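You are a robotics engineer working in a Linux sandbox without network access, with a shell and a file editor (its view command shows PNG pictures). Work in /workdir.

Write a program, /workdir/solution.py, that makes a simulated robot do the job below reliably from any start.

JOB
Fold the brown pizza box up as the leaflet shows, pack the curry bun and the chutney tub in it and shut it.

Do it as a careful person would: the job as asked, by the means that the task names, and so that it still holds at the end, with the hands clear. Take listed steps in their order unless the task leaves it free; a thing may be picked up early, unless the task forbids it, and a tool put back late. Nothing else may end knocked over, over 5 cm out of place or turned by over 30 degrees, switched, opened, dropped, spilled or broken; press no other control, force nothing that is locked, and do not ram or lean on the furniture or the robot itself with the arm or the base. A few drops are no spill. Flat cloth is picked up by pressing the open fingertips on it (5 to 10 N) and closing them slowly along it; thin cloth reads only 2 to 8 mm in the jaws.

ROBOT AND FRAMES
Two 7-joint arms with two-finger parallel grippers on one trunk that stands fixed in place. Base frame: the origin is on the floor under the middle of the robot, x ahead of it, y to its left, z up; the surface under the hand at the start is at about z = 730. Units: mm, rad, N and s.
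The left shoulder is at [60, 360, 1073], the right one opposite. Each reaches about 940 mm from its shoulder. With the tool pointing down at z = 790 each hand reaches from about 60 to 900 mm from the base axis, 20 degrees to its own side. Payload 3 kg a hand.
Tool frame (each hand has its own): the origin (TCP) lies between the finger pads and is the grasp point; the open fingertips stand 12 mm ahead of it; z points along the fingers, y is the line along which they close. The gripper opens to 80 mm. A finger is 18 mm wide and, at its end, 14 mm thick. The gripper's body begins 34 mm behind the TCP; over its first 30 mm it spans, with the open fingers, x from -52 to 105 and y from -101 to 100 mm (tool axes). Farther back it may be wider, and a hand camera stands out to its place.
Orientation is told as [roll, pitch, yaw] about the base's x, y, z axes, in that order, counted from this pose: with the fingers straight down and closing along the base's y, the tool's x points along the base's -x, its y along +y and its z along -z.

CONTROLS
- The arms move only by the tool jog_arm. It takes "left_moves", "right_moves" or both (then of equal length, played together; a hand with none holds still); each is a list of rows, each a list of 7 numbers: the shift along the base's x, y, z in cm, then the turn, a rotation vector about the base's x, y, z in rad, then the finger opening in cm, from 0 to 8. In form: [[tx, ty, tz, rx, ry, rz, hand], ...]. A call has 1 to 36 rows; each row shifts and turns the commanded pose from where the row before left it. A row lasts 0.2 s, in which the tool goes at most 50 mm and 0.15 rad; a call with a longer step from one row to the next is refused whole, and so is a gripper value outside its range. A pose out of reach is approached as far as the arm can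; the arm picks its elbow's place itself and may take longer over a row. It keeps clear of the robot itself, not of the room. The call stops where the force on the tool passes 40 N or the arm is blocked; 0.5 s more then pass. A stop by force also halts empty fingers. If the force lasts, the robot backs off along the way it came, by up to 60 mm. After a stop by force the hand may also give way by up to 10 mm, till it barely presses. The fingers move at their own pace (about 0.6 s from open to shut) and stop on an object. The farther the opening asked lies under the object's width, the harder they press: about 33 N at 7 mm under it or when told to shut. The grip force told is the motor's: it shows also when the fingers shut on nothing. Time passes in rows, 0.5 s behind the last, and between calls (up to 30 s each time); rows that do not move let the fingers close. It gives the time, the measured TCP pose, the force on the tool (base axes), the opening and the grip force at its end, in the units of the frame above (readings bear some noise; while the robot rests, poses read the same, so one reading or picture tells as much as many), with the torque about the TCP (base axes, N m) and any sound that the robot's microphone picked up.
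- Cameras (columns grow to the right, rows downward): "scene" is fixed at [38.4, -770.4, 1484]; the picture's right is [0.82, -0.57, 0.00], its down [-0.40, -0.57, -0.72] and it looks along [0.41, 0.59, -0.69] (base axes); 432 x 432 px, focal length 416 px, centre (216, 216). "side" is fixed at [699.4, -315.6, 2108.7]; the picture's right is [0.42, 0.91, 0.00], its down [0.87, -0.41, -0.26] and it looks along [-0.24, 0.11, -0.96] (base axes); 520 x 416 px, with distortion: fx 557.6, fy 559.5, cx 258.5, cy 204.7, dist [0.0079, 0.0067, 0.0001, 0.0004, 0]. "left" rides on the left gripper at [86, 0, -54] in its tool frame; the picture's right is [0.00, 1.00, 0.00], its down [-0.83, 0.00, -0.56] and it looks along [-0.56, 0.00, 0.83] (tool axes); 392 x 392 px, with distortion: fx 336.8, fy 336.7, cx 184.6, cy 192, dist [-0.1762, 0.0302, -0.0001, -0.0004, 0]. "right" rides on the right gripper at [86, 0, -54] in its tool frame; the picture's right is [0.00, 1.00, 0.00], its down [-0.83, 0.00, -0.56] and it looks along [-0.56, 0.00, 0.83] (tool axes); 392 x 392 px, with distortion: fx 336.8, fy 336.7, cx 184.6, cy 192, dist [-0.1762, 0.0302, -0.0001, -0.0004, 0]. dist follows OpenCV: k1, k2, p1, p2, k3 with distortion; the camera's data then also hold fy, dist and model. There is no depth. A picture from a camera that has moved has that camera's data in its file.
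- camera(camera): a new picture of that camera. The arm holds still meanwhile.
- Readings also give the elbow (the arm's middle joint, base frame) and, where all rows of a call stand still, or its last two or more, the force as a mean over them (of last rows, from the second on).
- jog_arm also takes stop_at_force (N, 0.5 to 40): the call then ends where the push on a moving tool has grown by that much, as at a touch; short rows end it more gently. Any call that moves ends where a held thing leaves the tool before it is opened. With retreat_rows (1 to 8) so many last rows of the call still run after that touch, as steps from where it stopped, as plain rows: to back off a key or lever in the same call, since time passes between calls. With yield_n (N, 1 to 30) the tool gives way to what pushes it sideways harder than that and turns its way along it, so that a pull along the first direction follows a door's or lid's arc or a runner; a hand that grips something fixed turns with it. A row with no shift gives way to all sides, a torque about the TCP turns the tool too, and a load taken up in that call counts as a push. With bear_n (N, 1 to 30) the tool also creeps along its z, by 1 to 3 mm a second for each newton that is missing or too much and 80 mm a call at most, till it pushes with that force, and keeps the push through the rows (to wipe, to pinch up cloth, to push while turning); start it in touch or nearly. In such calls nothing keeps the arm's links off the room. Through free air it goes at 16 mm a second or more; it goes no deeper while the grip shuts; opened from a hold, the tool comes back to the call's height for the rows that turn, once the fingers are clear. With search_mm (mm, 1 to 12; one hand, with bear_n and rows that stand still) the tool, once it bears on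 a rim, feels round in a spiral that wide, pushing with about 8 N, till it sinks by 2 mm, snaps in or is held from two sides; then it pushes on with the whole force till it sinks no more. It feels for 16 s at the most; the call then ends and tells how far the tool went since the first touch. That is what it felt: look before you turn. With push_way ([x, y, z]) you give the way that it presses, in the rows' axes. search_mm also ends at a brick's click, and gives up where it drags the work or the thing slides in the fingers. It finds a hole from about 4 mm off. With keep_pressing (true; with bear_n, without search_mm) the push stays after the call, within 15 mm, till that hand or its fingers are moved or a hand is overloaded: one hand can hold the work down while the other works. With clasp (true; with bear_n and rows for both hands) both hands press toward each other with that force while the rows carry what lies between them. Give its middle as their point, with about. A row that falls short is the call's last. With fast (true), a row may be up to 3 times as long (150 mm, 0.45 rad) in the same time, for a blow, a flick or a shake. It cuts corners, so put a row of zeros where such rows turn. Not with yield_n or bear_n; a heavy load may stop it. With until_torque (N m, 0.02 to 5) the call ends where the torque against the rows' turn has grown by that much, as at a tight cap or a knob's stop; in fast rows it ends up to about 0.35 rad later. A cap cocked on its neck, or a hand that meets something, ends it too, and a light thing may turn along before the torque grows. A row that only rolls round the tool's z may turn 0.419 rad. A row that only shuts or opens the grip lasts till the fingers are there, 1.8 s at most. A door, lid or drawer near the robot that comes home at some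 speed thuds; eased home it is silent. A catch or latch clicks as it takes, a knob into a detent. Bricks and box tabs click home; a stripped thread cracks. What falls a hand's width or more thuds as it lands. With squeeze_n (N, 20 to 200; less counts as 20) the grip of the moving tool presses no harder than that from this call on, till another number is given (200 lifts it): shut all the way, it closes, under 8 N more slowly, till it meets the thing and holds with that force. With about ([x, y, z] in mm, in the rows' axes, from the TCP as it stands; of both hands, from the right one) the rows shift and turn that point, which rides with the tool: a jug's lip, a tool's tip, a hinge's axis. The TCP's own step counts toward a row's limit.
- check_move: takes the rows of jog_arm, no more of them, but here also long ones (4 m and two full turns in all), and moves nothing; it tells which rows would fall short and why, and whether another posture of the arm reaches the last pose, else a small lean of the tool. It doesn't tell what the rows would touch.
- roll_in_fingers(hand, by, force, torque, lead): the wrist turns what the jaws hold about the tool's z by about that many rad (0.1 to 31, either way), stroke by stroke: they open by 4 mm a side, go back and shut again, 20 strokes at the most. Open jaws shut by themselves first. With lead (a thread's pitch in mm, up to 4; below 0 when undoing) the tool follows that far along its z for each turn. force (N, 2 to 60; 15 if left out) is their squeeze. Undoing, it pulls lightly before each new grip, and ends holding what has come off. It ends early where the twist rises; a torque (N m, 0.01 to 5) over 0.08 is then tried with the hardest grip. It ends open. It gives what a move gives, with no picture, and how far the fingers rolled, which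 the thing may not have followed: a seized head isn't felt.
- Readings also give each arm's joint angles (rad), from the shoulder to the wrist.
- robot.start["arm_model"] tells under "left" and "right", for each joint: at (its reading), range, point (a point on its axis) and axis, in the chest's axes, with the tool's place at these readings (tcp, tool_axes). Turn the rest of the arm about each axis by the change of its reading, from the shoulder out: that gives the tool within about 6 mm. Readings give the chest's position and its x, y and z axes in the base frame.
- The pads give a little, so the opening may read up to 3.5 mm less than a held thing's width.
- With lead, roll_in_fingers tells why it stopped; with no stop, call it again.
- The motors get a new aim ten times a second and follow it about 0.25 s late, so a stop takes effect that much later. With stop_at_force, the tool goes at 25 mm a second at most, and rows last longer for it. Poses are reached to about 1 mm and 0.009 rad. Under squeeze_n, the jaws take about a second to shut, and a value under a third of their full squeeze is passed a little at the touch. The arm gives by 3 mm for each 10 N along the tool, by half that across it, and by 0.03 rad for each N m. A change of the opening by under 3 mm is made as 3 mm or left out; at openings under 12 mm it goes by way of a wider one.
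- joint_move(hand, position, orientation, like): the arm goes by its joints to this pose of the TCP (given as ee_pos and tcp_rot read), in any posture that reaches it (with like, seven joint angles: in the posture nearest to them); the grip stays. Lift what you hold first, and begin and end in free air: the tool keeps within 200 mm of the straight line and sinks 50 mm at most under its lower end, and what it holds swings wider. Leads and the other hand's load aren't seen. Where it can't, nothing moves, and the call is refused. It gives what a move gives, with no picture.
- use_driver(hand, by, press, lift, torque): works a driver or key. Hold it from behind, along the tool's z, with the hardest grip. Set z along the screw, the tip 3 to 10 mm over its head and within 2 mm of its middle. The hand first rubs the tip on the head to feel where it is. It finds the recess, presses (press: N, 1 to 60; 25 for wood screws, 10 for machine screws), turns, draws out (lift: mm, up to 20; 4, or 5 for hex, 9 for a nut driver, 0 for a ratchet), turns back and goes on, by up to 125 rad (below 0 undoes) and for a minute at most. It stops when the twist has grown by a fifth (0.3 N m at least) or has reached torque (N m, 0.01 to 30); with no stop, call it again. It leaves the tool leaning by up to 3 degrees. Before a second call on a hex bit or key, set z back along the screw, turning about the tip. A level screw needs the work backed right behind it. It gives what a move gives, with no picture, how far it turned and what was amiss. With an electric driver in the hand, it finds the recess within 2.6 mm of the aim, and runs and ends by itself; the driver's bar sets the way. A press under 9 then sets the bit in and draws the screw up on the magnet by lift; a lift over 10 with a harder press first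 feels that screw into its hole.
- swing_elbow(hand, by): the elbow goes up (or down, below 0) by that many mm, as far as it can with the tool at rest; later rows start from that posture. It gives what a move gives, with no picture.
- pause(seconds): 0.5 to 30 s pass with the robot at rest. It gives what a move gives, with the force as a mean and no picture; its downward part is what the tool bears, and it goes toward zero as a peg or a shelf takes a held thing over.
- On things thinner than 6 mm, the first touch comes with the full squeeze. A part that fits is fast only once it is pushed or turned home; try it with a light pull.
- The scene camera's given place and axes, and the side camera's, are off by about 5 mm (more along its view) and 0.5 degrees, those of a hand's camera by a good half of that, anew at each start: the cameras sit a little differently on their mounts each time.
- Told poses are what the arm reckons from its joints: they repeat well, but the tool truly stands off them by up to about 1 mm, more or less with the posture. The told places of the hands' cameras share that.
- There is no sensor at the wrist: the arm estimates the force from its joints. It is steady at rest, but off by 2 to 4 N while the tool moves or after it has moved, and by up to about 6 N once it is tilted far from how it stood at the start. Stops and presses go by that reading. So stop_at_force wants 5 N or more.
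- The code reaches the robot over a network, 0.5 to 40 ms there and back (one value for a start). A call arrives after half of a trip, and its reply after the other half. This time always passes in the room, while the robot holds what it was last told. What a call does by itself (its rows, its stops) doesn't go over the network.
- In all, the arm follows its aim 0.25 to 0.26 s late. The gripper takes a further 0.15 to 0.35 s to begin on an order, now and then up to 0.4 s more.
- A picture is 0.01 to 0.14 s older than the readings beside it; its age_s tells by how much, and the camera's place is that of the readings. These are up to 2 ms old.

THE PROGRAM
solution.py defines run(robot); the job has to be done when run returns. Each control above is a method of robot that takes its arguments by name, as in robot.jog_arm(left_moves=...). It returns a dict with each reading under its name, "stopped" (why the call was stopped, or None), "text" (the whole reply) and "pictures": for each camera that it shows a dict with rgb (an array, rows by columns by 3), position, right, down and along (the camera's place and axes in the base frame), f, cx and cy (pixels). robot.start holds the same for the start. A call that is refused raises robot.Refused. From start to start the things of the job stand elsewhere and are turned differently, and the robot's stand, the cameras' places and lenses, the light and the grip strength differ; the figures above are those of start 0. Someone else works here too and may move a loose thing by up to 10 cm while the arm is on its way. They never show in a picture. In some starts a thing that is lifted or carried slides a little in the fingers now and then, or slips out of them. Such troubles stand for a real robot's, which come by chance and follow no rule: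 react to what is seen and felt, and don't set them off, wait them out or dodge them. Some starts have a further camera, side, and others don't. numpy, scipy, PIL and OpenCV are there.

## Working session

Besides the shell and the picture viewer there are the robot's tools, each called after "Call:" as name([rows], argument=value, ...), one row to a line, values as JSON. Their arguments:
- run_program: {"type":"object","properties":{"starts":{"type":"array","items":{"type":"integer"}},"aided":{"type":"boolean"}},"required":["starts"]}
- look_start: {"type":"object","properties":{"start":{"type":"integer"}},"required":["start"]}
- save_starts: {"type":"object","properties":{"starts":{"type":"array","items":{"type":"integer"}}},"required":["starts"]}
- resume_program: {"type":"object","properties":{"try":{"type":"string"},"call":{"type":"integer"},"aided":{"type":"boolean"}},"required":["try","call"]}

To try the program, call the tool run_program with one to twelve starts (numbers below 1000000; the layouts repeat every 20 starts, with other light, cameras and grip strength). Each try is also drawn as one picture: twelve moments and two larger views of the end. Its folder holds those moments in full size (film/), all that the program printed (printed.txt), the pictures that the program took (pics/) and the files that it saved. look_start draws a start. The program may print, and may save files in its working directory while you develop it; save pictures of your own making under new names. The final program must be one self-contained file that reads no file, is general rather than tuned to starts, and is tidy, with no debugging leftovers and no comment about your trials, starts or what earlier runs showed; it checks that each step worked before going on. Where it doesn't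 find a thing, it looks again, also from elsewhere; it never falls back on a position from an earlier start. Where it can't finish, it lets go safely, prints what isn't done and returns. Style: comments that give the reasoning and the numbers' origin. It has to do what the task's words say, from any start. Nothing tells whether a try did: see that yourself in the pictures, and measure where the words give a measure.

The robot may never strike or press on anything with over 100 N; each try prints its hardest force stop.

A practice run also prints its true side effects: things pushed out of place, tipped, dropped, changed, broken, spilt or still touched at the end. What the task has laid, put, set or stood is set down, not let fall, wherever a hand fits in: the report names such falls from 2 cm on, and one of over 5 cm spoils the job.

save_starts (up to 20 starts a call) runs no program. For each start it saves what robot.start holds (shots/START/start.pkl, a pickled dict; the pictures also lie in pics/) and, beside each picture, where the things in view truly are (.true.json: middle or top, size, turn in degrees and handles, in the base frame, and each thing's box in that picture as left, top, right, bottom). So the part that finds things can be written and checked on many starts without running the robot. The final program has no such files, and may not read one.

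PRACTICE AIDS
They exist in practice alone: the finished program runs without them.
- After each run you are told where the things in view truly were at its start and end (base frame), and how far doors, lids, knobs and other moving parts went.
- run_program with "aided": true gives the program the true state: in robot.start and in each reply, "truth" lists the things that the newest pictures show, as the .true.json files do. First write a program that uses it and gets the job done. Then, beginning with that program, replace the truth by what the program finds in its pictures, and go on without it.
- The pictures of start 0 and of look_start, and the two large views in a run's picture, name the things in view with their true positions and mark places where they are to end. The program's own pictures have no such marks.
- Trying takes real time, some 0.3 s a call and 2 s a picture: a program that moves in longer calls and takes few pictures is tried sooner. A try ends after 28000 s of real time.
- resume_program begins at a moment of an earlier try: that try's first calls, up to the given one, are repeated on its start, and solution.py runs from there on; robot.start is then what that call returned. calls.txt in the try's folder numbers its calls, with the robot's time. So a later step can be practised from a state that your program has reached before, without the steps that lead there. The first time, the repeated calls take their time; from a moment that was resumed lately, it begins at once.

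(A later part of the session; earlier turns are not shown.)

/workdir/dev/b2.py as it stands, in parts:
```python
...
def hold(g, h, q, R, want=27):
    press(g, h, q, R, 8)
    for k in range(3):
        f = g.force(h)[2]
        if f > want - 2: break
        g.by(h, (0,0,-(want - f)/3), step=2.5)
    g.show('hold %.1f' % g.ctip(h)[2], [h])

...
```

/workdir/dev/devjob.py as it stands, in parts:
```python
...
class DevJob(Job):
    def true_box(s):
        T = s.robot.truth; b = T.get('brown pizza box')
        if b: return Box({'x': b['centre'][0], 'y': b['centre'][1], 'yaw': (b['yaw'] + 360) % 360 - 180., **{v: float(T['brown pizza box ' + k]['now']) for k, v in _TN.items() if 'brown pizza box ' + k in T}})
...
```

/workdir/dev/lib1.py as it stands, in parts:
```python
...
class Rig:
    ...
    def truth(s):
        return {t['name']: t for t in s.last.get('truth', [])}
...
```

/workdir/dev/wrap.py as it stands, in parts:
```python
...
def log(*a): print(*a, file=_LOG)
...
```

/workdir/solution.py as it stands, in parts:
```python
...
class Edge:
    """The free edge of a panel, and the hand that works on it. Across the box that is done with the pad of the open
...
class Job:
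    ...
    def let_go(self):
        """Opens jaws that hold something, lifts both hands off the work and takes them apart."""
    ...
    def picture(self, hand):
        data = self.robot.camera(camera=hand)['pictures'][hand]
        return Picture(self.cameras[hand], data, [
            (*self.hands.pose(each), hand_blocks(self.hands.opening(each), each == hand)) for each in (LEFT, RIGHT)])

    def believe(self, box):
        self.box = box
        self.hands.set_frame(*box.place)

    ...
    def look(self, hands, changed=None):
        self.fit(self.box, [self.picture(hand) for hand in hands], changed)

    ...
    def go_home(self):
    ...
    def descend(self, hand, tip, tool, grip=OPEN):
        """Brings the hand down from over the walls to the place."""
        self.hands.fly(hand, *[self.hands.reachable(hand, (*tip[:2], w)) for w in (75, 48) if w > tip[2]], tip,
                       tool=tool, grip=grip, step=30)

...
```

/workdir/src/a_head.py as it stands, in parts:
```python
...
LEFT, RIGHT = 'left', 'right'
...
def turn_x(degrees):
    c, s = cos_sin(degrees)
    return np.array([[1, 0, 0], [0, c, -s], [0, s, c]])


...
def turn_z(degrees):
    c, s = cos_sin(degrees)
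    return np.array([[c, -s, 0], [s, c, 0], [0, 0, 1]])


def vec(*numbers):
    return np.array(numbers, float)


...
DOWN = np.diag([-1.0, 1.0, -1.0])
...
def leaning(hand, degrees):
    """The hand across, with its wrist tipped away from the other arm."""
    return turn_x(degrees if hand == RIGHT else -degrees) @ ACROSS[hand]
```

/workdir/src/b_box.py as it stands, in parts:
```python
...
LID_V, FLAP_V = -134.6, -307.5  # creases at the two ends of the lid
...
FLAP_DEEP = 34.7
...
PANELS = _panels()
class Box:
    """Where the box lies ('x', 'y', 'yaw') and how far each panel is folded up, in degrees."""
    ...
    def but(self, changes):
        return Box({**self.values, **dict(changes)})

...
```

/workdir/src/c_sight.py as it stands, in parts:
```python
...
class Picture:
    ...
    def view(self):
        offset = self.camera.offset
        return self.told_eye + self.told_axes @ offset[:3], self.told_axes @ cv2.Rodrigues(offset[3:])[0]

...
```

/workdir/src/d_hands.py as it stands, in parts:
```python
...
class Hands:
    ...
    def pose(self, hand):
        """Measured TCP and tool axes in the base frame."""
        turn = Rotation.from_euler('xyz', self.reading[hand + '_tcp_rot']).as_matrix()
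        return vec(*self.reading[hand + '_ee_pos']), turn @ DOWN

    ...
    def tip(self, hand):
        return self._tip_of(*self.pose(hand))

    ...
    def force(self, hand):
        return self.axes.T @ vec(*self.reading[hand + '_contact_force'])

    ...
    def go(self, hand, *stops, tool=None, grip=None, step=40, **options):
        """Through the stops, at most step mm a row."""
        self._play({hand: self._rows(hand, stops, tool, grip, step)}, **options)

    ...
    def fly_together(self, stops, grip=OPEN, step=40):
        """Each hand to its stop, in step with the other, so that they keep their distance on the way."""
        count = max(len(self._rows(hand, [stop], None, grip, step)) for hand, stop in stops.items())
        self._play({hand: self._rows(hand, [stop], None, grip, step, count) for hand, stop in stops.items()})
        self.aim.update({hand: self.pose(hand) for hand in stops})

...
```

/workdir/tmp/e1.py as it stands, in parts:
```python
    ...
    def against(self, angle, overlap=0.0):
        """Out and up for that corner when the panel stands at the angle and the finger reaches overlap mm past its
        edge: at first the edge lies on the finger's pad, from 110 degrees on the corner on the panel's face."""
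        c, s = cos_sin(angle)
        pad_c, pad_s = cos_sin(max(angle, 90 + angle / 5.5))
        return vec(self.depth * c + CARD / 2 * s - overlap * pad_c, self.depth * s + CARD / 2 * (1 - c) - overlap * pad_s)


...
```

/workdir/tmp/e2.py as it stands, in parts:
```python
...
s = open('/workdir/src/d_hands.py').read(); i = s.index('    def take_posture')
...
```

```bash
cd /workdir; for s in 24 26 30; do echo "--- $s"; ./lg 089_start$s . 260 | awk '/== fold the front wall/{f=1} /== lock/{f=0} f' | grep -v -E "rise|press|look_from|go_home|take_posture|lift" | head -34; done
```

```text
--- 24
== fold the front wall up t=206 elbows [array([ 267.,  311., 1321.]), array([ 254., -551., 1253.])]
[114] descend L(0.2 198.5 8.4) F(0 -1 -0) R(0.1 -63.8 3.2) F(-3 -3 30)
[115] drag_up L(-0.2 198.2 0.7) F(-0 2 7) R(0.1 -63.8 3.2) F(-2 -3 30)
[116] drag_up L(1.3 190.7 0.9) F(0 1 -1) g8.9/2.5N STOP stopped in row 11 (left hand): the force on the tool passed its limit at 40 N (the readings are from after the
!! fold the front wall up Failed('stopped in row 11 (left hand): the force on the tool passed its limit at 40 N (the readings are from after the stop); the commanded pose is now the measured one')
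[117] open_up L(-0.6 190.0 3.1) F(1 0 0) STOP stopped in row 1 (left hand): the force on the tool passed its limit at 40 N (the readings are from after the 
[118] open_up L(0.6 190.4 2.9) F(1 -0 -0) box<441 -208 731 1/0>
[125] find_again L(-0.2 149.9 239.7) F(1 -1 -1) R(0.4 -229.2 240.3) F(-0 1 -2)
    fit 0.89 0.3s err(-0.6 -0.1 -0.3)
    fit 0.91 0.3s err(-0.1 0.5 -0.1)
[131] hold R(0.4 -63.7 11.7) F(0 -1 0)
[132] hold R(0.2 -64.3 3.3) F(-1 -1 6)
[135] descend L(-0.3 199.8 8.5) F(-0 0 1) R(0.3 -64.2 3.0) F(-5 -4 31)
[136] drag_up L(0.2 197.7 0.7) F(0 1 7) R(0.3 -64.1 3.0) F(-4 -4 30)
[137] drag_up L(2.0 190.0 0.7) F(0 -0 1) STOP stopped in row 11 (left hand): the force on the tool passed its limit at 40 N (the readings are from after the
!! fold the front wall up Failed('stopped in row 11 (left hand): the force on the tool passed its limit at 40 N (the readings are from after the stop); the commanded pose is now the measured one')
[144] find_again L(-0.2 150.7 240.0) F(1 -1 0) R(0.5 -229.5 239.8) F(-0 2 -2)
    fit 0.89 0.3s err(0.1 -0.7 -0.2)
    fit 0.91 0.4s err(0.6 -0.4 -0.1)
[150] hold R(0.3 -64.7 12.3) F(-0 1 -1)
[151] hold R(-0.2 -63.6 3.3) F(-2 -0 10)
[154] descend L(-0.9 198.3 8.2) F(1 -0 -0) R(-0.1 -63.5 3.1) F(-4 -3 29)
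[155] drag_up L(0.3 198.7 0.7) F(-2 2 6) R(-0.0 -63.5 3.1) F(-4 -3 28)
[156] drag_up L(1.2 191.0 0.8) F(-2 22 9) R(0.5 -64.4 3.0) F(-3 -5 28) box<442 -210 731 1/0>
[157] drag_up L(1.3 190.7 0.8) F(-2 21 9) R(0.6 -64.6 3.0) F(-3 -6 28)
[158] drag_up L(0.7 155.7 65.4) F(0 0 0) R(0.8 -64.7 3.0) F(-3 -5 28)
[159] drag_up L(0.1 202.0 36.4) F(0 -0 -0) R(0.8 -64.6 3.0) F(-3 -6 29)
    fit 0.93 0.2s err(0.5 -0.5 0.0) fw 0/1
[163] descend L(-0.5 198.5 8.0) F(0 -0 0) R(-0.2 -63.2 3.0) F(-2 -4 28)
[164] drag_up L(1.7 198.0 0.7) F(1 1 1) STOP stopped in row 6 (left hand): the force on the tool passed its limit at 40 N (the readings are from after the 
!! fold the front wall up Failed('stopped in row 6 (left hand): the force on the tool passed its limit at 40 N (the readings are from after the stop); the commanded pose is now the measured one')
[165] open_up L(0.9 198.1 0.9) F(0 0 1)
real time 579 s
--- 26
== fold the front wall up t=219 elbows [array([ 280.,  325., 1312.]), array([ 281., -526., 1246.])]
[123] descend L(0.6 199.1 8.7) F(2 -2 0) R(0.3 -64.0 3.0) F(-2 -2 28)
[124] drag_up L(-0.5 197.9 0.9) F(1 0 7) R(0.4 -64.0 3.0) F(-1 -2 27)
[125] drag_up L(1.6 189.8 0.9) F(0 16 10) R(0.5 -65.3 2.8) F(-3 -5 30)
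[126] drag_up L(2.5 188.7 1.0) F(1 -1 0) g7.9/3.8N box<483 -186 731 1/0> STOP stopped in row 1 (left hand): the force on the tool passed its limit at 40 N (the readings are from after the 
!! fold the front wall up Failed('stopped in row 1 (left hand): the force on the tool passed its limit at 40 N (the readings are from after the stop); the commanded pose is now the measured one')
[127] open_up L(2.4 189.2 0.9) F(1 -3 -1) box<483 -189 731 1/0>
[134] find_again L(0.5 150.2 239.0) F(1 -2 -1) R(-0.7 -229.4 240.1) F(-0 1 0)
    fit 0.90 0.3s err(0.5 -0.2 0.1) Rfe 63/52
    fit 0.91 0.3s err(0.4 0.2 0.1) Rfe 63/52
[140] hold R(0.4 -62.9 12.5) F(1 -1 0)
[141] hold R(0.7 -64.2 3.1) F(3 -0 6)
[143] descend L(-0.1 198.8 7.9) F(3 -1 1) R(0.7 -64.1 2.8) F(0 -3 27)
[144] drag_up L(-0.2 198.1 1.1) F(2 -1 4) R(0.7 -64.1 2.8) F(0 -4 26)
[145] drag_up L(1.0 190.8 0.8) F(-1 16 8) R(1.0 -64.7 2.8) F(0 -5 26)
[146] drag_up L(1.9 189.6 0.9) F(0 18 9) R(1.0 -65.8 2.9) F(-0 -7 27)
[147] drag_up L(0.4 153.4 64.9) F(3 -1 -4) R(1.3 -65.9 2.9) F(-1 -6 27)
[148] drag_up L(-0.5 202.2 36.5) F(1 -3 1) R(1.3 -65.7 2.9) F(-1 -7 27)
    fit 0.98 0.3s err(0.2 -0.5 0.0) Rfe 63/52 fw 0/1
[152] descend L(-0.6 199.7 7.7) F(1 -3 0) R(0.6 -63.5 2.9) F(-1 -5 27)
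[153] drag_up L(0.6 197.7 0.9) F(-0 -3 6) R(0.7 -63.4 2.8) F(-0 -4 26)
[154] drag_up L(0.8 191.7 0.7) F(-4 20 12) R(0.7 -63.6 2.8) F(0 -6 26)
[155] drag_up L(0.9 191.5 0.7) F(-2 21 12) R(0.7 -63.8 2.8) F(-0 -6 26)
[156] drag_up L(0.8 155.7 64.0) F(1 0 -2) R(1.0 -64.9 3.0) F(-1 -7 27) Ls=64 Rs=64 fw=35 wt=21 iw=12 box<484 -191 731 1/0>
[157] drag_up L(0.2 201.3 36.4) F(1 -4 0) R(1.1 -64.7 3.0) F(-1 -8 27) fw=12 wt=7 iw=2
    fit 0.96 0.3s err(0.4 -0.7 -0.0) Rfe 63/52 fw 15/12 wt 0/7
[161] descend L(0.2 197.3 7.0) F(1 -2 -1) R(1.4 -62.9 2.9) F(-0 -5 26)
[162] bend L(0.6 76.0 73.3) F(-1 1 3) R(1.1 -62.5 2.9) F(-0 -5 27) Rs=62 Lfe=110 Rfe=110 fw=99 wt=17 iw=9
[163] bend L(0.1 178.4 122.3) F(2 -4 -2) R(1.1 -62.4 2.9) F(0 -5 26) Ls=62 Lfe=63 Rfe=63 fw=46 wt=8 iw=2
    fit 0.77 0.5s err(0.4 -1.4 -0.1) Lfe 51/63 fw 49/46 wt 0/8
--- 30
== fold the front wall up t=220 elbows [array([ 264.,  295., 1320.]), array([ 219., -578., 1258.])]
[121] descend L(-0.7 198.8 8.2) F(-0 -1 2) R(1.1 -65.1 3.2) F(-3 -5 29) | head pan, tilt: [-0.307, 0.986]
[122] drag_up L(0.4 197.4 1.4) F(0 0 8) R(1.1 -65.1 3.2) F(-3 -5 29) | head pan, tilt: [-0.307, 0.986]
[123] drag_up L(1.3 189.1 1.3) F(-1 16 6) R(1.3 -65.4 3.2) F(-2 -6 28) | head pan, tilt: [-0.307, 0.986]
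[124] drag_up L(2.5 187.6 1.5) F(0 -1 1) STOP stopped in row 1 (left hand): the force on the tool passed its limit at 40 N (the readings are from after the  | head pan, tilt: [-0.307, 0.986]
!! fold the front wall up Failed('stopped in row 1 (left hand): the force on the tool passed its limit at 40 N (the readings are from after the stop); the commanded pose is now the measured one')
[125] open_up R(1.6 -66.2 5.3) F(-1 0 2) | head pan, tilt: [-0.307, 0.986]
[132] find_again L(-0.3 150.3 239.2) F(-0 0 2) R(0.1 -229.6 240.1) F(-0 -0 2) | head pan, tilt: [-0.307, 0.986]
    fit 0.97 0.3s err(1.3 1.2 0.3) Lbe 55/79 Rbe 54/75
    fit 0.96 0.3s err(1.7 1.5 0.5) Lbe 55/79 Rbe 54/75
[138] hold R(-0.2 -63.6 11.8) F(1 -1 2) | head pan, tilt: [-0.307, 0.986]
[139] hold R(0.9 -64.5 3.6) F(-1 -0 6) | head pan, tilt: [-0.307, 0.986]
[141] descend L(0.3 199.2 8.1) F(-1 -0 0) R(1.0 -64.4 3.3) F(-4 -3 27) | head pan, tilt: [-0.307, 0.986]
[142] drag_up L(0.4 198.5 1.3) F(0 1 6) R(1.0 -64.4 3.3) F(-3 -3 27) | head pan, tilt: [-0.307, 0.986]
[143] drag_up L(1.0 188.4 1.2) F(-1 17 11) R(1.2 -64.8 3.3) F(-2 -4 26) box<401 -242 731 1/0> | head pan, tilt: [-0.307, 0.986]
[144] drag_up L(1.3 187.9 1.2) F(-1 19 10) R(1.3 -65.3 3.2) F(-1 -7 27) | head pan, tilt: [-0.307, 0.986]
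[145] drag_up L(0.1 153.7 65.1) F(0 1 -0) R(1.4 -65.1 3.2) F(-2 -6 28) | head pan, tilt: [-0.307, 0.986]
[146] drag_up L(0.4 201.9 35.3) F(0 -1 1) R(1.5 -65.0 3.2) F(-1 -5 27) | head pan, tilt: [-0.307, 0.986]
    fit 0.92 0.3s err(2.3 0.6 0.6) Lbe 55/79 Rbe 54/75 fw -0/-0
[150] descend L(-0.6 198.5 7.4) F(1 -2 2) R(1.0 -62.7 3.2) F(-2 -4 28) | head pan, tilt: [-0.307, 0.986]
[151] drag_up L(0.5 198.4 1.4) F(1 -0 7) R(1.0 -62.6 3.2) F(-1 -4 27) | head pan, tilt: [-0.307, 0.986]
[152] drag_up L(1.4 190.5 1.1) F(-4 21 12) R(1.0 -62.7 3.2) F(-1 -5 27) | head pan, tilt: [-0.307, 0.986]
[153] drag_up L(1.4 190.4 1.1) F(-4 21 12) R(1.0 -62.8 3.2) F(-1 -5 27) | head pan, tilt: [-0.307, 0.986]
[154] drag_up L(0.7 155.1 65.6) F(0 -1 -1) R(1.2 -63.2 3.2) F(-1 -6 28) | head pan, tilt: [-0.307, 0.986]
[155] drag_up L(0.6 201.8 35.8) F(0 -2 1) R(1.2 -63.1 3.2) F(-0 -6 27) | head pan, tilt: [-0.307, 0.986]
    fit 0.92 0.3s err(0.9 0.5 0.5) Lbe 55/79 Rbe 54/75 fw 0/1
[159] descend L(0.3 198.4 8.1) F(1 -2 1) R(1.6 -62.7 3.2) F(-1 -5 28) | head pan, tilt: [-0.307, 0.986]
[160] drag_up L(-0.3 198.2 1.2) F(1 0 8) R(1.6 -62.6 3.2) F(-0 -5 27) | head pan, tilt: [-0.307, 0.986]
[161] drag_up L(1.1 190.5 1.2) F(-3 18 10) R(1.6 -62.6 3.2) F(-0 -5 27) | head pan, tilt: [-0.307, 0.986]
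[162] drag_up L(1.1 190.5 1.2) F(-2 20 11) R(1.6 -62.7 3.2) F(-0 -6 27) | head pan, tilt: [-0.307, 0.986]
[163] drag_up L(-0.4 154.6 65.2) F(1 1 1) R(1.7 -63.5 3.2) F(0 -7 27) | head pan, tilt: [-0.307, 0.986]
[164] drag_up L(-0.2 202.0 36.0) F(-1 -1 2) R(1.7 -63.3 3.2) F(-0 -8 28) | head pan, tilt: [-0.307, 0.986]
    fit 0.97 0.3s err(1.0 0.4 0.5) Lbe 55/79 Rbe 54/75 fw 1/-0
[168] descend L(0.0 198.5 8.6) F(1 -1 2) R(1.5 -62.9 3.4) F(-0 -6 28) | head pan, tilt: [-0.307, 0.986]
```

```bash
cd /workdir; cat > tmp/study6.py <<'EOF'

def _setup(self):
    self.robot.truth.update({t['name']: t for t in self.robot.start['truth']})
    self.believe(Box(zip(Box.PLACE, self.true_box().place))); self.go_home()
    self.hands.fly_together({LEFT: self.view(LEFT, 170), RIGHT: self.view(RIGHT, -300)}); self.picture(RIGHT)
def _look(self, hands, changed=None):
    T = self.true_box(); self.believe(T.but({k: 0.0 for k in PANELS if abs(T[k]) < 2.5}))
DevJob.look = _look
class E2(Edge):
    def __init__(s, psi, lean, grip, tilt, corner, u=0):
        Edge.__init__(s, 'flap', RIGHT, (u, FLAP_V), (0, -1), FLAP_DEEP, bite=23)
        s.grip = grip; s.tool = turn_x(lean) @ turn_z(90 - psi) @ DOWN @ turn_x(tilt); s.corner = vec(*corner, 0)
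    def finger(s, out, up, into=0.0, lean=0.0):
        return s.crease + out * s.outward + vec(0, 0, up + 0.5) - s.tool @ s.corner, s.tool
def _trial(self, name, edge):
    hands, hand, depth = self.hands, edge.hand, edge.depth
    log('@@', name, 'tool y z-comp %.3f' % edge.tool[2, 1])
    self.hold(LEFT, -185); self.look(())
    self.descend(hand, *edge.finger(depth + 7, 8), edge.grip)
    hands.go(hand, *[edge.finger(depth + 6, up) for up in (2.5, *np.arange(1.6, -2.1, -0.9))], step=3)
    level = np.clip(hands.tip(hand)[2] - edge.finger(0, 0)[0][2], -1, 1)
    bite = [edge.against(0, into, -level - up) for into, up in ((-6, 0.8), (3.5, 0.8), (3.5, -2.5), (9, -2.5))]
    hands.go(hand, *bite, step=2.5)
    into = 9 + np.clip((edge.bite - hands.force(hand) @ edge.facing) / 2.5, -3, 4)
    hands.go(hand, edge.against(0, into, 2.5 - level), step=2.5)
    out = []
    def note():
        T = self.true_box(); tcp, tool = hands.pose(hand); c = hands.tip(hand) + hands.axes.T @ tool @ edge.corner; f = hands.force(hand)
        lean = math.degrees((hands.axes.T @ tool)[1, 2])
        out.append('(v%.1f w%.1f l%.1f N%.0f Z%.0f fl%.1f lid%.1f)' % (c[1], c[2], lean, -f[1], f[2], T['flap'], T['lid']))
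    note()
    for angle in (6, 10, 14, 19):
        hands.go(hand, edge.against(angle, into + angle / 20, 2.5 - level), step=8); note()
    log('@@   ', ' '.join(out))
    hands.go(hand, edge.finger(depth + 8, 12), step=20)
def _soft(self, name, edge):
    try: _trial(self, name, edge)
    except (Failed, self.robot.Refused) as e: log('!!', e); self.let_go(); self.go_home(); self.look(())
V = [('paddle +3.5', E2(0, 3.5, 14, 0, (-9, 0))), ('paddle 0', E2(0, 0, 14, 0, (-9, 0))), ('paddle -3', E2(0, -3, 14, 0, (-9, 0))),
     ('pad edge 20', E2(20, 0, 80, -2.5, (-9, -40), u=20)), ('pad edge -20', E2(-20, 0, 80, 2.5, (-9, 40), u=-20)),
     ('paddle 0 wide', E2(0, 0, 60, 0, (-9, 0))), ('outer edge 10', E2(10, 0, 14, 0, (-9, 21))), ('back', E2(90, 0, 14, 0, (0, 21)))]
Job.steps = lambda self: [('setup', lambda: _setup(self))] + [(n, lambda n=n, e=e: _soft(self, n, e)) for n, e in V]
EOF
./mk tries=1 extra=tmp/study6.py; python3 -c "
import numpy as np
exec(open('src/a_head.py').read())
t=turn_z(70)@DOWN@turn_x(-2.5); print(t@vec(-9,-40,0), t@vec(-9,40,0))
t=turn_z(110)@DOWN@turn_x(2.5); print(t@vec(-9,40,0), t@vec(-9,-40,0))
t=turn_z(80)@DOWN; print(t@vec(-9,21,0), t@vec(-9,-21,0)); print(turn_x(3.5)@turn_z(90)@DOWN, leaning(RIGHT,3.5))
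"
```

```text
[40.63011096 -5.21055105 -1.74477549] [-34.47374838  22.12501822   1.74477549]
[-40.63011096  -5.21055105  -1.74477549] [34.47374838 22.12501822  1.74477549]
[-19.11812921  12.50988151   0.        ] [22.24379641  5.21665805  0.        ]
[[-6.12323400e-17 -1.00000000e+00  0.00000000e+00]
 [-9.98134798e-01  6.11181293e-17  6.10485395e-02]
 [-6.10485395e-02  3.73814493e-18 -9.98134798e-01]] [[-6.12323400e-17 -1.00000000e+00  0.00000000e+00]
 [-9.98134798e-01  6.11181293e-17  6.10485395e-02]
 [-6.10485395e-02  3.73814493e-18 -9.98134798e-01]]
```

Call:
run_program(starts=[12,16], aided=true)

```text
start 12: the program ran to its end; ended at 115 s after 89 calls; force stops 0; side effects: bun box lid is still touched; picture: runs/090_start12/film.png
truly, at the start (base frame, mm): brown pizza box middle [425.0, -134.0, 731.0], turned 177.0 degrees; curry bun middle [390.0, 137.0, 757.0], turned 112.0 degrees; brown pizza box inside top [425.0, -135.0, 733.0], turned 177.0 degrees; chutney tub middle [492.0, 179.0, 756.0], turned 112.0 degrees; pizza box leaflet middle [728.0, -242.0, 863.0], turned -90.0 degrees; brown pizza box left lid wing middle [513.0, -362.0, 731.0], turned to 0.0 degrees (shut 90.0, open 0.0); brown pizza box left back ear middle [528.0, -251.0, 731.0], turned to 0.0 degrees (shut 90.0, open 0.0); brown pizza box lid middle [415.0, -355.0, 731.0], turned to 0.0 degrees (shut 90.0, open 0.0); brown pizza box back wall middle [420.0, -247.0, 731.0], turned to -0.0 degrees (shut 90.0, open 0.0); brown pizza box left side middle [533.0, -139.0, 731.0], turned to 0.0 degrees (shut 90.0, open 0.0); brown pizza box lid flap middle [410.0, -458.0, 731.0], turned to 0.0 degrees (shut 90.0, open 0.0); serving board middle [427.0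, 152.0, 736.0], turned 112.0 degrees; brown pizza box right lid wing middle [316.0, -353.0, 731.0], turned to 0.0 degrees (shut 90.0, open 0.0); brown pizza box right back ear middle [312.0, -241.0, 731.0], turned to 0.0 degrees (shut 90.0, open 0.0); brown pizza box left front ear middle [539.0, -24.0, 731.0], turned to -0.0 degrees (shut 90.0, open 0.0); brown pizza box inner wall middle [433.0, 29.0, 731.0], turned to 0.0 degrees (shut 90.0, open 0.0)
truly, at the end (base frame, mm): brown pizza box middle [429.0, -133.0, 732.0], turned 177.0 degrees; curry bun middle [390.0, 137.0, 757.0], turned 112.0 degrees; brown pizza box inside top [429.0, -135.0, 733.0], turned 177.0 degrees; chutney tub middle [492.0, 179.0, 756.0], turned 112.0 degrees; brown pizza box lid middle [419.0, -354.0, 731.0], turned to 0.1 degrees (shut 90.0, open 0.0); brown pizza box lid flap middle [414.0, -458.0, 731.0], turned to 0.0 degrees (shut 90.0, open 0.0); brown pizza box back wall middle [423.0, -247.0, 731.0], turned to -0.1 degrees (shut 90.0, open 0.0); brown pizza box right lid wing middle [320.0, -353.0, 732.0], turned to 0.3 degrees (shut 90.0, open 0.0); brown pizza box left lid wing middle [517.0, -362.0, 732.0], turned to 0.2 degrees (shut 90.0, open 0.0); brown pizza box right back ear middle [316.0, -241.0, 732.0], turned to 0.0 degrees (shut 90.0, open 0.0); brown pizza box left back ear middle [531.0, -251.0, 732.0], turned to -0.0 degrees (shut 90.0, open 0.0); brown pizza box right side middle [321.0, -129.0, 732.0], turned to 0.0 degrees (shut 90.0, open 0.0); brown pizza box left side middle [537.0, -138.0, 732.0], turned to -0.0 degrees (shut 90.0, open 0.0); brown pizza box front wall middle [434.0, -20.0, 732.0], turned to 0.0 degrees (shut 90.0, open 0.0); pizza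 box leaflet middle [728.0, -242.0, 863.0], turned -90.0 degrees; brown pizza box right front ear middle [326.0, -13.0, 732.0], turned to 0.0 degrees (shut 90.0, open 0.0)
truly, parts that move: brown pizza box left lid wing turns from 90 (shut) to 0 (open) degrees: 0 at the start, 0 to 0.2 on the way, 0.2 at the end; brown pizza box left back ear turns from 90 (shut) to 0 (open) degrees: 0 at the start, 0 to 0 on the way, -0 at the end; brown pizza box lid turns from 90 (shut) to 0 (open) degrees: 0 at the start, 0 to 0.1 on the way, 0.1 at the end; brown pizza box back wall turns from 90 (shut) to 0 (open) degrees: -0 at the start, -0.1 to -0 on the way, -0.1 at the end; brown pizza box left side turns from 90 (shut) to 0 (open) degrees: 0 at the start, 0 to 0 on the way, -0 at the end; brown pizza box lid flap turns from 90 (shut) to 0 (open) degrees: 0 at the start, -0.1 to 13.6 on the way, 0 at the end; brown pizza box right lid wing turns from 90 (shut) to 0 (open) degrees: 0 at the start, 0 to 0.3 on the way, 0.3 at the end; brown pizza box right back ear turns from 90 (shut) to 0 (open) degrees: 0 at the start, 0 to 0 on the way, 0 at the end
The box is folded, packed and shut.

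start 16: the program ran to its end; ended at 118 s after 90 calls; force stops 0; side effects: bun box lid is still touched; picture: runs/090_start16/film.png
truly, at the start (base frame, mm): brown pizza box middle [411.0, -132.0, 732.0], turned 170.0 degrees; curry bun middle [513.0, 169.0, 757.0], turned -58.0 degrees; brown pizza box inside top [411.0, -134.0, 733.0], turned 170.0 degrees; chutney tub middle [420.0, 110.0, 757.0], turned -58.0 degrees; serving board middle [479.0, 147.0, 736.0], turned -58.0 degrees; brown pizza box inner wall middle [438.0, 28.0, 731.0], turned to -0.0 degrees (shut 90.0, open 0.0); brown pizza box wall top middle [434.0, 4.0, 732.0], turned to -0.0 degrees (shut 90.0, open 0.0); brown pizza box left front ear middle [537.0, -36.0, 732.0], turned to -0.0 degrees (shut 90.0, open 0.0); brown pizza box front wall middle [430.0, -20.0, 732.0], turned to 0.0 degrees (shut 90.0, open 0.0); brown pizza box left side middle [518.0, -150.0, 732.0], turned to -0.0 degrees (shut 90.0, open 0.0); brown pizza box left back ear middle [499.0, -261.0, 732.0], turned to 0.0 degrees (shut 90.0, open 0.0); pizza box leaflet middle [719.0, -248.0, 863.0], turned -93.0 degrees; brown pizza box back wall middle [392.0, -244.0, 731.0], turned to 0.0 degrees (shut 90.0, open 0.0); brown pizza box right front ear middle [324.0, -1.0, 732.0], turned to -0.0 degrees (shut 90.0, open 0.0); brown pizza box left lid wing middle [471.0, -369.0, 731.0], turned to 0.0 degrees (shut 90.0, open 0.0); brown pizza box right side middle [304.0, -114.0, 732.0], turned to 0.0 degrees (shut 90.0, open 0.0)
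truly, at the end (base frame, mm): brown pizza box middle [413.0, -131.0, 732.0], turned 171.0 degrees; curry bun middle [513.0, 169.0, 757.0], turned -58.0 degrees; brown pizza box inside top [413.0, -133.0, 733.0], turned 171.0 degrees; chutney tub middle [420.0, 110.0, 757.0], turned -58.0 degrees; brown pizza box lid middle [378.0, -350.0, 731.0], turned to 0.1 degrees (shut 90.0, open 0.0); brown pizza box lid flap middle [362.0, -452.0, 731.0], turned to 0.0 degrees (shut 90.0, open 0.0); brown pizza box back wall middle [395.0, -243.0, 731.0], turned to -0.1 degrees (shut 90.0, open 0.0); brown pizza box left lid wing middle [475.0, -368.0, 732.0], turned to 0.2 degrees (shut 90.0, open 0.0); brown pizza box right lid wing middle [281.0, -337.0, 732.0], turned to 0.3 degrees (shut 90.0, open 0.0); brown pizza box left back ear middle [502.0, -260.0, 732.0], turned to 0.0 degrees (shut 90.0, open 0.0); brown pizza box left side middle [520.0, -148.0, 732.0], turned to -0.0 degrees (shut 90.0, open 0.0); brown pizza box right side middle [306.0, -114.0, 732.0], turned to 0.0 degrees (shut 90.0, open 0.0); brown pizza box front wall middle [431.0, -19.0, 732.0], turned to -0.0 degrees (shut 90.0, open 0.0); brown pizza box left front ear middle [538.0, -34.0, 732.0], turned to -0.0 degrees (shut 90.0, open 0.0); brown pizza box right front ear middle [325.0, -1.0, 731.0], turned to 0.0 degrees (shut 90.0, open 0.0); brown pizza box wall top middle [435.0, 5.0, 732.0], turned to -0.0 degrees (shut 90.0, open 0.0)
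truly, parts that move: brown pizza box inner wall turns from 90 (shut) to 0 (open) degrees: -0 at the start, -0 to -0 on the way, -0 at the end; brown pizza box wall top turns from 90 (shut) to 0 (open) degrees: -0 at the start, -0 to -0 on the way, -0 at the end; brown pizza box left front ear turns from 90 (shut) to 0 (open) degrees: -0 at the start, -0 to -0 on the way, -0 at the end; brown pizza box front wall turns from 90 (shut) to 0 (open) degrees: 0 at the start, 0 to 0 on the way, -0 at the end; brown pizza box left side turns from 90 (shut) to 0 (open) degrees: -0 at the start, -0 to -0 on the way, -0 at the end; brown pizza box left back ear turns from 90 (shut) to 0 (open) degrees: 0 at the start, 0 to 0 on the way, 0 at the end; brown pizza box back wall turns from 90 (shut) to 0 (open) degrees: 0 at the start, -0.1 to 0 on the way, -0.1 at the end; brown pizza box right front ear turns from 90 (shut) to 0 (open) degrees: -0 at the start, -0 to -0 on the way, 0 at the end
The box is folded, packed and shut.
```

```bash
cd /workdir; for s in 12 16; do ./lg 090_start$s "@@|!!|STOP|real" 300; done
```

```text
@@ paddle +3.5 tool y z-comp 0.000
@@    (v-341.6 w1.0 l2.5 N22 Z6 fl-0.1 lid0.1) (v-340.7 w2.0 l2.5 N22 Z-0 fl1.5 lid0.1) (v-340.7 w4.1 l2.5 N22 Z-2 fl4.6 lid0.1) (v-329.9 w6.2 l3.4 N-1 Z-0 fl0.8 lid0.1) (v-330.1 w9.4 l3.4 N-1 Z-0 fl0.8 lid0.1)
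@@ paddle 0 tool y z-comp 0.000
@@    (v-341.9 w-0.2 l-0.8 N23 Z10 fl0.0 lid0.1) (v-341.4 w0.2 l-1.0 N22 Z1 fl0.2 lid0.1) (v-341.0 w2.3 l-1.0 N20 Z0 fl3.9 lid0.1) (v-340.7 w4.3 l-1.0 N19 Z-1 fl6.9 lid0.1) (v-330.9 w8.2 l-0.2 N1 Z0 fl0.5 lid0.1)
@@ paddle -3 tool y z-comp -0.000
@@    (v-342.5 w0.1 l-3.9 N23 Z10 fl-0.1 lid0.1) (v-342.1 w0.1 l-3.9 N21 Z1 fl0.0 lid0.1) (v-342.0 w1.9 l-4.0 N21 Z0 fl2.9 lid0.1) (v-341.5 w3.6 l-4.0 N22 Z0 fl6.0 lid0.1) (v-340.5 w7.0 l-4.1 N22 Z0 fl11.1 lid0.1)
@@ pad edge 20 tool y z-comp 0.044
@@    (v-341.8 w0.4 l0.0 N20 Z8 fl0.0 lid0.1) (v-341.2 w1.3 l0.1 N20 Z1 fl1.5 lid0.1) (v-341.1 w3.1 l0.0 N20 Z0 fl4.5 lid0.1) (v-340.9 w5.2 l0.0 N21 Z-0 fl7.7 lid0.1) (v-340.0 w8.5 l0.1 N20 Z-0 fl13.6 lid0.1)
@@ pad edge -20 tool y z-comp -0.044
@@    (v-341.6 w0.6 l-0.1 N21 Z8 fl-0.0 lid0.1) (v-340.8 w1.1 l-0.2 N22 Z1 fl0.8 lid0.1) (v-340.7 w2.4 l-0.1 N21 Z0 fl3.5 lid0.1) (v-340.3 w4.8 l-0.2 N22 Z-0 fl7.2 lid0.1) (v-339.9 w7.6 l-0.3 N23 Z-0 fl11.6 lid0.1)
@@ paddle 0 wide tool y z-comp 0.000
@@    (v-341.8 w-0.1 l-0.7 N21 Z10 fl-0.1 lid0.1) (v-341.7 w-0.0 l-0.8 N21 Z1 fl0.0 lid0.1) (v-341.4 w2.2 l-0.8 N20 Z-1 fl3.4 lid0.1) (v-341.1 w4.7 l-0.9 N22 Z-0 fl6.0 lid0.1) (v-330.7 w8.4 l0.1 N-1 Z-0 fl0.7 lid0.1)
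@@ outer edge 10 tool y z-comp 0.000
@@    (v-340.7 w-0.0 l-0.8 N21 Z10 fl0.1 lid0.1) (v-339.9 w0.3 l-0.9 N21 Z1 fl0.2 lid0.1) (v-340.0 w1.8 l-0.9 N20 Z0 fl3.1 lid0.1) (v-339.5 w3.4 l-0.9 N20 Z-0 fl6.3 lid0.1) (v-338.9 w6.5 l-1.0 N20 Z-1 fl11.2 lid0.1)
@@ back tool y z-comp 0.000
@@    (v-340.0 w0.4 l-0.6 N21 Z10 fl-0.1 lid0.1) (v-339.8 w0.4 l-0.8 N21 Z2 fl0.0 lid0.1) (v-339.9 w2.6 l-0.9 N20 Z0 fl3.5 lid0.1) (v-339.0 w4.4 l-0.9 N19 Z0 fl6.7 lid0.1) (v-338.4 w7.6 l-0.9 N19 Z-0 fl12.0 lid0.1)
real time 274 s
@@ paddle +3.5 tool y z-comp 0.000
@@    (v-341.6 w1.2 l3.3 N22 Z10 fl-0.1 lid0.1) (v-341.0 w1.5 l3.2 N21 Z1 fl0.0 lid0.1) (v-340.6 w3.3 l3.1 N22 Z0 fl2.0 lid0.1) (v-330.8 w6.9 l3.8 N2 Z1 fl1.0 lid0.1) (v-331.1 w9.3 l3.8 N2 Z0 fl1.0 lid0.1)
@@ paddle 0 tool y z-comp 0.000
@@    (v-342.1 w0.4 l-0.7 N23 Z9 fl0.0 lid0.1) (v-341.8 w0.8 l-0.7 N21 Z1 fl0.7 lid0.1) (v-341.8 w2.9 l-0.8 N21 Z0 fl4.3 lid0.1) (v-341.5 w5.3 l-0.8 N21 Z2 fl5.4 lid0.1) (v-332.3 w8.5 l0.1 N3 Z2 fl0.8 lid0.1)
@@ paddle -3 tool y z-comp -0.000
@@    (v-342.1 w0.2 l-3.7 N22 Z10 fl0.1 lid0.1) (v-341.5 w0.8 l-3.8 N23 Z1 fl1.1 lid0.1) (v-341.4 w3.0 l-3.9 N22 Z1 fl4.5 lid0.1) (v-341.1 w5.4 l-3.9 N21 Z0 fl8.2 lid0.1) (v-331.3 w8.5 l-3.1 N2 Z-0 fl0.3 lid0.1)
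@@ pad edge 20 tool y z-comp 0.044
@@    (v-342.7 w0.7 l-0.1 N23 Z9 fl-0.0 lid0.1) (v-341.6 w1.9 l0.0 N21 Z1 fl2.2 lid0.1) (v-341.8 w3.9 l0.0 N20 Z-1 fl5.5 lid0.1) (v-341.0 w6.4 l0.0 N22 Z-1 fl9.7 lid0.1) (v-340.3 w9.3 l-0.1 N21 Z-1 fl14.1 lid0.1)
@@ pad edge -20 tool y z-comp -0.044
@@    (v-341.9 w0.7 l-0.1 N24 Z9 fl0.0 lid0.1) (v-341.4 w1.2 l-0.3 N21 Z1 fl0.9 lid0.1) (v-341.2 w3.7 l-0.2 N19 Z-1 fl5.0 lid0.1) (v-340.7 w5.3 l-0.3 N20 Z-2 fl7.9 lid0.1) (v-340.1 w8.4 l-0.3 N21 Z-1 fl12.8 lid0.1)
@@ paddle 0 wide tool y z-comp 0.000
@@    (v-342.3 w0.4 l-1.0 N23 Z12 fl-0.0 lid0.1) (v-342.0 w0.6 l-1.1 N22 Z1 fl0.4 lid0.1) (v-341.6 w3.4 l-1.2 N23 Z-1 fl4.9 lid0.1) (v-341.5 w5.7 l-1.1 N24 Z1 fl5.5 lid0.1) (v-331.7 w8.3 l-0.3 N2 Z1 fl0.7 lid0.1)
@@ outer edge 10 tool y z-comp 0.000
@@    (v-340.5 w0.3 l-0.9 N21 Z10 fl-0.1 lid0.1) (v-340.0 w1.4 l-1.1 N19 Z1 fl1.9 lid0.1) (v-339.8 w3.3 l-1.1 N19 Z1 fl4.8 lid0.1) (v-339.1 w5.4 l-1.2 N21 Z-1 fl8.4 lid0.1) (v-338.6 w8.4 l-1.2 N21 Z0 fl13.5 lid0.1)
@@ back tool y z-comp 0.000
@@    (v-340.7 w0.9 l-0.4 N23 Z11 fl-0.1 lid0.1) (v-340.4 w1.0 l-0.7 N22 Z0 fl0.3 lid0.1) (v-340.5 w3.3 l-0.7 N21 Z0 fl4.0 lid0.1) (v-339.2 w5.4 l-0.7 N21 Z0 fl7.9 lid0.1) (v-338.6 w8.5 l-0.7 N19 Z-0 fl13.2 lid0.1)
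real time 308 s
```

```bash
cd /workdir; ./lg 089_start20 . 230 | awk '/== bring the lid/{f=1} f' | grep -v -E "rise|press|go_home|take_posture|lift" | head -50
```

```text
== bring the lid within reach t=392 elbows [array([ 328.,  228., 1205.]), array([  89., -599., 1293.])]
[221] release L(1.5 65.5 9.7) F(-0 1 3)
[223] move_box R(0.3 -300.3 169.9) F(0 1 -0)
[224] descend L(-92.3 -0.6 14.2) F(1 1 3)
[225] pinch_side L(-86.5 0.3 8.9) F(-1 1 2)
[226] pinch_side L(-86.2 0.4 9.0) F(1 1 3) g2.7/35.2N
[227] move_box R(6.3 -301.5 170.3) F(0 -0 -1)
[228] move_box L(305.9 -122.4 9.1) F(-0 0 2) g2.7/35.5N box<393 -120 732 0/0>
[229] unpinch L(-86.3 0.7 9.0) F(-0 -1 2)
[231] look_from L(0.2 109.5 168.8) F(-1 2 1) R(7.7 -301.2 169.6) F(0 -1 -0)
    fit 0.97 0.4s err(0.6 -1.8 0.1) Lbe 81/95 Rbe 113/96
== fold the near wing t=412 elbows [array([ 214.,  341., 1360.]), array([  -8., -607., 1275.])]
[234] look_from L(-0.4 169.7 170.1) F(-2 -1 1) R(4.9 -272.7 89.7) F(0 -0 1)
    fit 0.91 0.4s err(-0.2 -1.5 0.2) Lbe 82/95 Rbe 113/96
[237] hold R(9.4 -272.0 11.8) F(-1 -1 1)
[238] hold R(9.2 -271.7 3.2) F(-1 -0 7)
[240] descend L(-79.8 -161.2 10.8) F(-2 1 0) R(9.2 -271.8 2.9) F(-4 -4 27)
[241] drag_up L(-77.8 -161.3 1.4) F(1 1 4) R(9.3 -271.7 2.9) F(-4 -4 26)
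[242] drag_up L(-70.4 -163.2 2.2) F(1 1 2) STOP stopped in row 11 (left hand): the force on the tool passed its limit at 40 N (the readings are from after the
!! fold the near wing Failed('stopped in row 11 (left hand): the force on the tool passed its limit at 40 N (the readings are from after the stop); the commanded pose is now the measured one')
[243] open_up R(11.1 -272.6 3.2) F(0 -2 4)
[250] find_again L(0.9 150.3 239.9) F(-0 2 1) R(12.4 -230.3 239.5) F(0 -2 -1)
    fit 0.98 0.3s err(0.0 -1.3 0.1) Lbe 82/95 Rbe 113/96
[253] look_from L(-1.3 169.7 169.9) F(1 1 3) R(3.7 -272.0 90.6) F(-0 1 3)
    fit 0.78 0.4s err(0.0 -1.4 0.3) Lbe 81/95 Rbe 113/96
[256] hold R(8.8 -272.2 11.1) F(-1 -1 1)
[257] hold R(10.6 -272.6 3.3) F(-1 -2 7) box<395 -120 732 0/0>
[260] descend L(-80.5 -160.7 9.8) F(-1 -0 1) R(10.6 -272.5 3.0) F(-5 -5 30)
[261] drag_up L(-78.2 -161.8 1.3) F(-1 -0 3) R(10.6 -272.5 3.0) F(-4 -4 28)
[262] drag_up L(-74.8 -161.6 1.5) F(-20 22 12) g80.1/1.2N R(10.6 -272.4 3.0) F(-3 -5 27)
[263] drag_up L(-74.8 -161.7 1.5) F(-15 15 10) g80.1/1.3N R(10.6 -272.4 3.0) F(-3 -5 28)
[264] drag_up L(-58.2 -165.4 20.8) F(-1 0 2) R(12.2 -272.7 3.0) F(1 -5 28) box<397 -121 732 0/0>
[265] drag_up L(-81.7 -160.7 37.6) F(0 -0 1) R(12.2 -272.7 3.0) F(2 -5 28)
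[267] look_from L(-1.4 -99.7 170.6) F(-0 0 1) R(12.2 -272.7 3.0) F(1 -5 29)
    fit 0.84 0.3s err(-0.0 -2.8 -0.3) Lbe 82/95 Rbe 113/96 Rw 0/0
[269] descend L(-78.6 -161.0 10.5) F(1 -0 1) R(12.3 -271.2 3.0) F(1 -5 28)
[270] drag_up L(-78.2 -160.4 1.1) F(-1 1 4) R(12.2 -271.2 3.0) F(2 -5 28)
[271] drag_up L(-76.3 -160.6 1.7) F(-3 4 6) g79.8/1.3N STOP stopped in row 11 (left hand): the force on the tool passed its limit at 42 N (the readings are from after the
!! fold the near wing Failed('stopped in row 11 (left hand): the force on the tool passed its limit at 42 N (the readings are from after the stop); the commanded pose is now the measured one')
[272] open_up R(13.1 -272.9 3.3) F(-2 -0 -0)
[279] find_again L(-0.6 149.7 240.4) F(-2 -1 1) R(8.4 -229.4 239.8) F(0 0 -0)
    fit 0.97 0.5s err(-0.5 -2.5 0.0) Lbe 82/95 Rbe 113/96
[282] look_from L(-0.6 169.8 169.9) F(-1 0 1) R(2.5 -271.4 90.9) F(-0 0 1)
    fit 0.76 0.5s err(-0.2 -0.8 0.3) Lbe 82/95 Rbe 113/96
[285] hold R(8.5 -272.6 11.8) F(-1 -1 0)
[286] hold R(9.5 -272.4 3.2) F(-1 -1 7)
[289] descend L(-79.1 -161.0 10.0) F(-0 1 2) R(9.6 -272.5 2.9) F(-5 -4 30)
[290] drag_up L(-78.5 -160.7 1.4) F(0 1 5) R(9.6 -272.4 2.9) F(-4 -4 29)
[291] drag_up L(-78.0 -160.4 1.6) F(-5 4 4) STOP stopped in row 11 (left hand): the force on the tool passed its limit at 40 N (the readings are from after the
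!! fold the near wing Failed('stopped in row 11 (left hand): the force on the tool passed its limit at 40 N (the readings are from after the stop); the commanded pose is now the measured one')
```

```bash
cd /workdir; ./lg 089_start33 . 250 | awk '/== fold the front wall/{f=1} /== fold the near wing/{f=0} f' | grep -v -E "rise|go_home|take_posture|lift" | tail -62
```

```text
[153] release R(-1.1 -66.4 6.7) F(0 0 1)
[155] descend R(91.7 -65.0 14.5) F(-1 1 2)
[156] pinch_side R(86.4 -65.5 8.2) F(1 1 1)
[157] pinch_side R(86.2 -65.6 8.5) F(1 0 3) g2.6/35.4N Ls=88 Lfe=80 Rfe=55 fw=25
[158] lock_inner_wall R(86.3 -65.5 8.3) F(-2 -2 19) g2.6/35.7N
[159] lock_inner_wall L(-0.8 214.6 45.2) F(0 -1 1) R(86.6 -65.3 8.2) F(-2 -2 20) g2.6/36.1N fw=27
[160] lock_inner_wall L(0.9 87.3 54.3) F(-1 4 10) R(86.8 -65.4 8.2) F(-2 -1 19) g2.6/36.3N Rs=76 Lfe=90 Rfe=119 fw=91 wt=64 iw=12 box<439 -80 731 1/0>
[161] lock_inner_wall L(0.9 87.3 54.1) F(-1 4 10) R(86.8 -65.5 8.3) F(1 1 2) g2.6/35.6N
[162] unpinch L(0.9 87.2 54.0) F(-1 3 9) R(86.2 -64.7 8.5) F(-2 1 2)
[164] descend R(-92.5 -65.0 13.1) F(-1 0 1)
[165] pinch_side R(-86.0 -64.9 9.9) F(0 1 0)
[166] pinch_side R(-86.3 -64.5 10.0) F(-1 2 1) g2.6/36.4N Rs=90 Rfe=90 wt=69
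[167] lock_inner_wall L(0.4 78.2 12.1) F(0 -1 6) g30.4/1.2N wt=97 iw=58
[168] unpinch R(-86.1 -64.6 9.9) F(-1 1 1) iw=52 box<439 -75 731 1/0>
[170] lock_inner_wall L(0.2 79.9 5.7) F(1 1 4) g30.7/2.9N iw=55
[171] seat_tabs L(1.1 84.9 5.0) F(2 -2 0) g8.9/35.9N wt=72 iw=108 box<439 -79 732 1/0>
[172] seat_tabs L(1.1 84.9 4.9) F(2 -2 0) g9.2/22.2N
[173] press L(1.3 84.7 4.0) F(-1 3 16) g9.2/22.2N
[174] press L(1.4 84.6 3.9) F(-0 1 20) g9.2/22.8N
[175] seat_tabs L(1.1 85.0 3.9) F(2 -2 0) g9.2/21.8N
[176] seat_tabs L(1.1 85.0 4.0) F(1 -2 0) iw=104
[177] wait
[178] wait
[179] wait
[180] seat_tabs L(0.8 85.0 64.2) F(1 1 1)
[181] seat_tabs L(0.4 88.0 55.2) F(0 -0 1)
[182] seat_tabs L(0.5 88.2 48.3) F(2 2 8)
[183] press L(0.5 88.1 47.9) F(-2 4 17)
[184] press L(0.5 87.9 47.8) F(-3 5 23)
[185] seat_tabs L(0.1 87.9 64.9) F(3 1 -1)
[186] seat_tabs L(-44.8 88.5 56.3) F(4 1 0)
[187] seat_tabs L(-44.9 87.3 48.1) F(0 1 11)
[188] press L(-44.9 87.2 47.9) F(-2 3 20)
[189] press L(-44.9 87.0 47.8) F(-2 4 23)
[190] seat_tabs L(-45.1 87.3 63.9) F(2 1 -1)
[191] seat_tabs L(45.4 87.9 54.9) F(0 0 -0)
[192] seat_tabs L(45.2 87.6 48.3) F(1 3 8)
[193] press L(45.3 87.3 48.0) F(-3 4 17)
[194] press L(45.3 87.3 47.9) F(-3 4 21)
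[195] seat_tabs L(44.9 87.6 65.6) F(0 0 2)
[196] look_from L(-0.7 168.5 171.1) F(1 0 0) R(0.7 -129.2 170.3) F(-1 0 -1)
    fit 0.71 1.3s err(1.8 0.3 -0.0) Ls 86/88 Rs 86/88 fw 90/89 wt 82/71
== set the back ears t=341 elbows [array([ 192.,  400., 1369.]), array([ 193., -573., 1281.])]
[199] look_from L(-0.1 64.7 89.9) F(1 2 -1) R(-0.5 -300.0 169.5) F(-0 1 0)
    fit 0.77 0.5s err(1.0 -0.6 -0.2) wt 82/71
[202] hold L(-0.5 63.6 11.3) F(1 2 1)
[203] hold L(1.2 64.5 3.8) F(-1 3 9)
[204] press L(1.3 64.4 3.7) F(-1 6 14) wt=68 iw=97
[205] press L(1.3 64.4 3.7) F(-2 6 18)
[206] fold_ears L(1.5 64.0 3.7) F(-2 3 17) R(0.2 -169.8 25.1) F(0 1 0)
[207] fold_ears L(1.5 64.0 3.7) F(0 4 18) R(45.3 -131.5 21.4) F(-0 1 1)
[208] fold_ears L(1.5 64.0 3.7) F(-0 4 17) R(34.2 -55.9 20.8) F(-1 1 1) Lbe=163
[209] wait L(1.8 64.0 3.6) F(0 4 17)
[210] fold_ears L(1.8 64.0 3.6) F(-0 3 16) R(45.1 -170.2 20.8) F(-1 1 1) Lbe=97
[211] fold_ears L(1.8 64.0 3.6) F(-2 3 17) R(-39.1 -130.4 20.4) F(1 -1 1)
[212] fold_ears L(1.9 63.9 3.6) F(-2 1 16) R(-33.4 -56.6 21.5) F(-0 -0 0) Rbe=160
[213] wait L(2.0 63.9 3.6) F(-1 2 17)
[214] fold_ears L(2.0 63.9 3.6) F(-1 3 17) R(-43.6 -170.2 20.3) F(-0 1 0) Rbe=95
[215] fold_ears L(2.0 63.8 3.6) F(-1 2 16) R(-0.1 -170.5 75.3) F(-1 0 1)
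[216] look_from L(2.0 63.8 3.6) F(-1 3 16) R(-0.0 -130.7 170.0) F(-1 -1 -2)
    fit 0.72 0.8s err(-0.1 0.5 0.1) Lbe 76/97 Rbe 103/95 wt 82/70
== bring the lid within reach t=384 elbows [array([ 331.,  309., 1249.]), array([ 192., -584., 1270.])]
```

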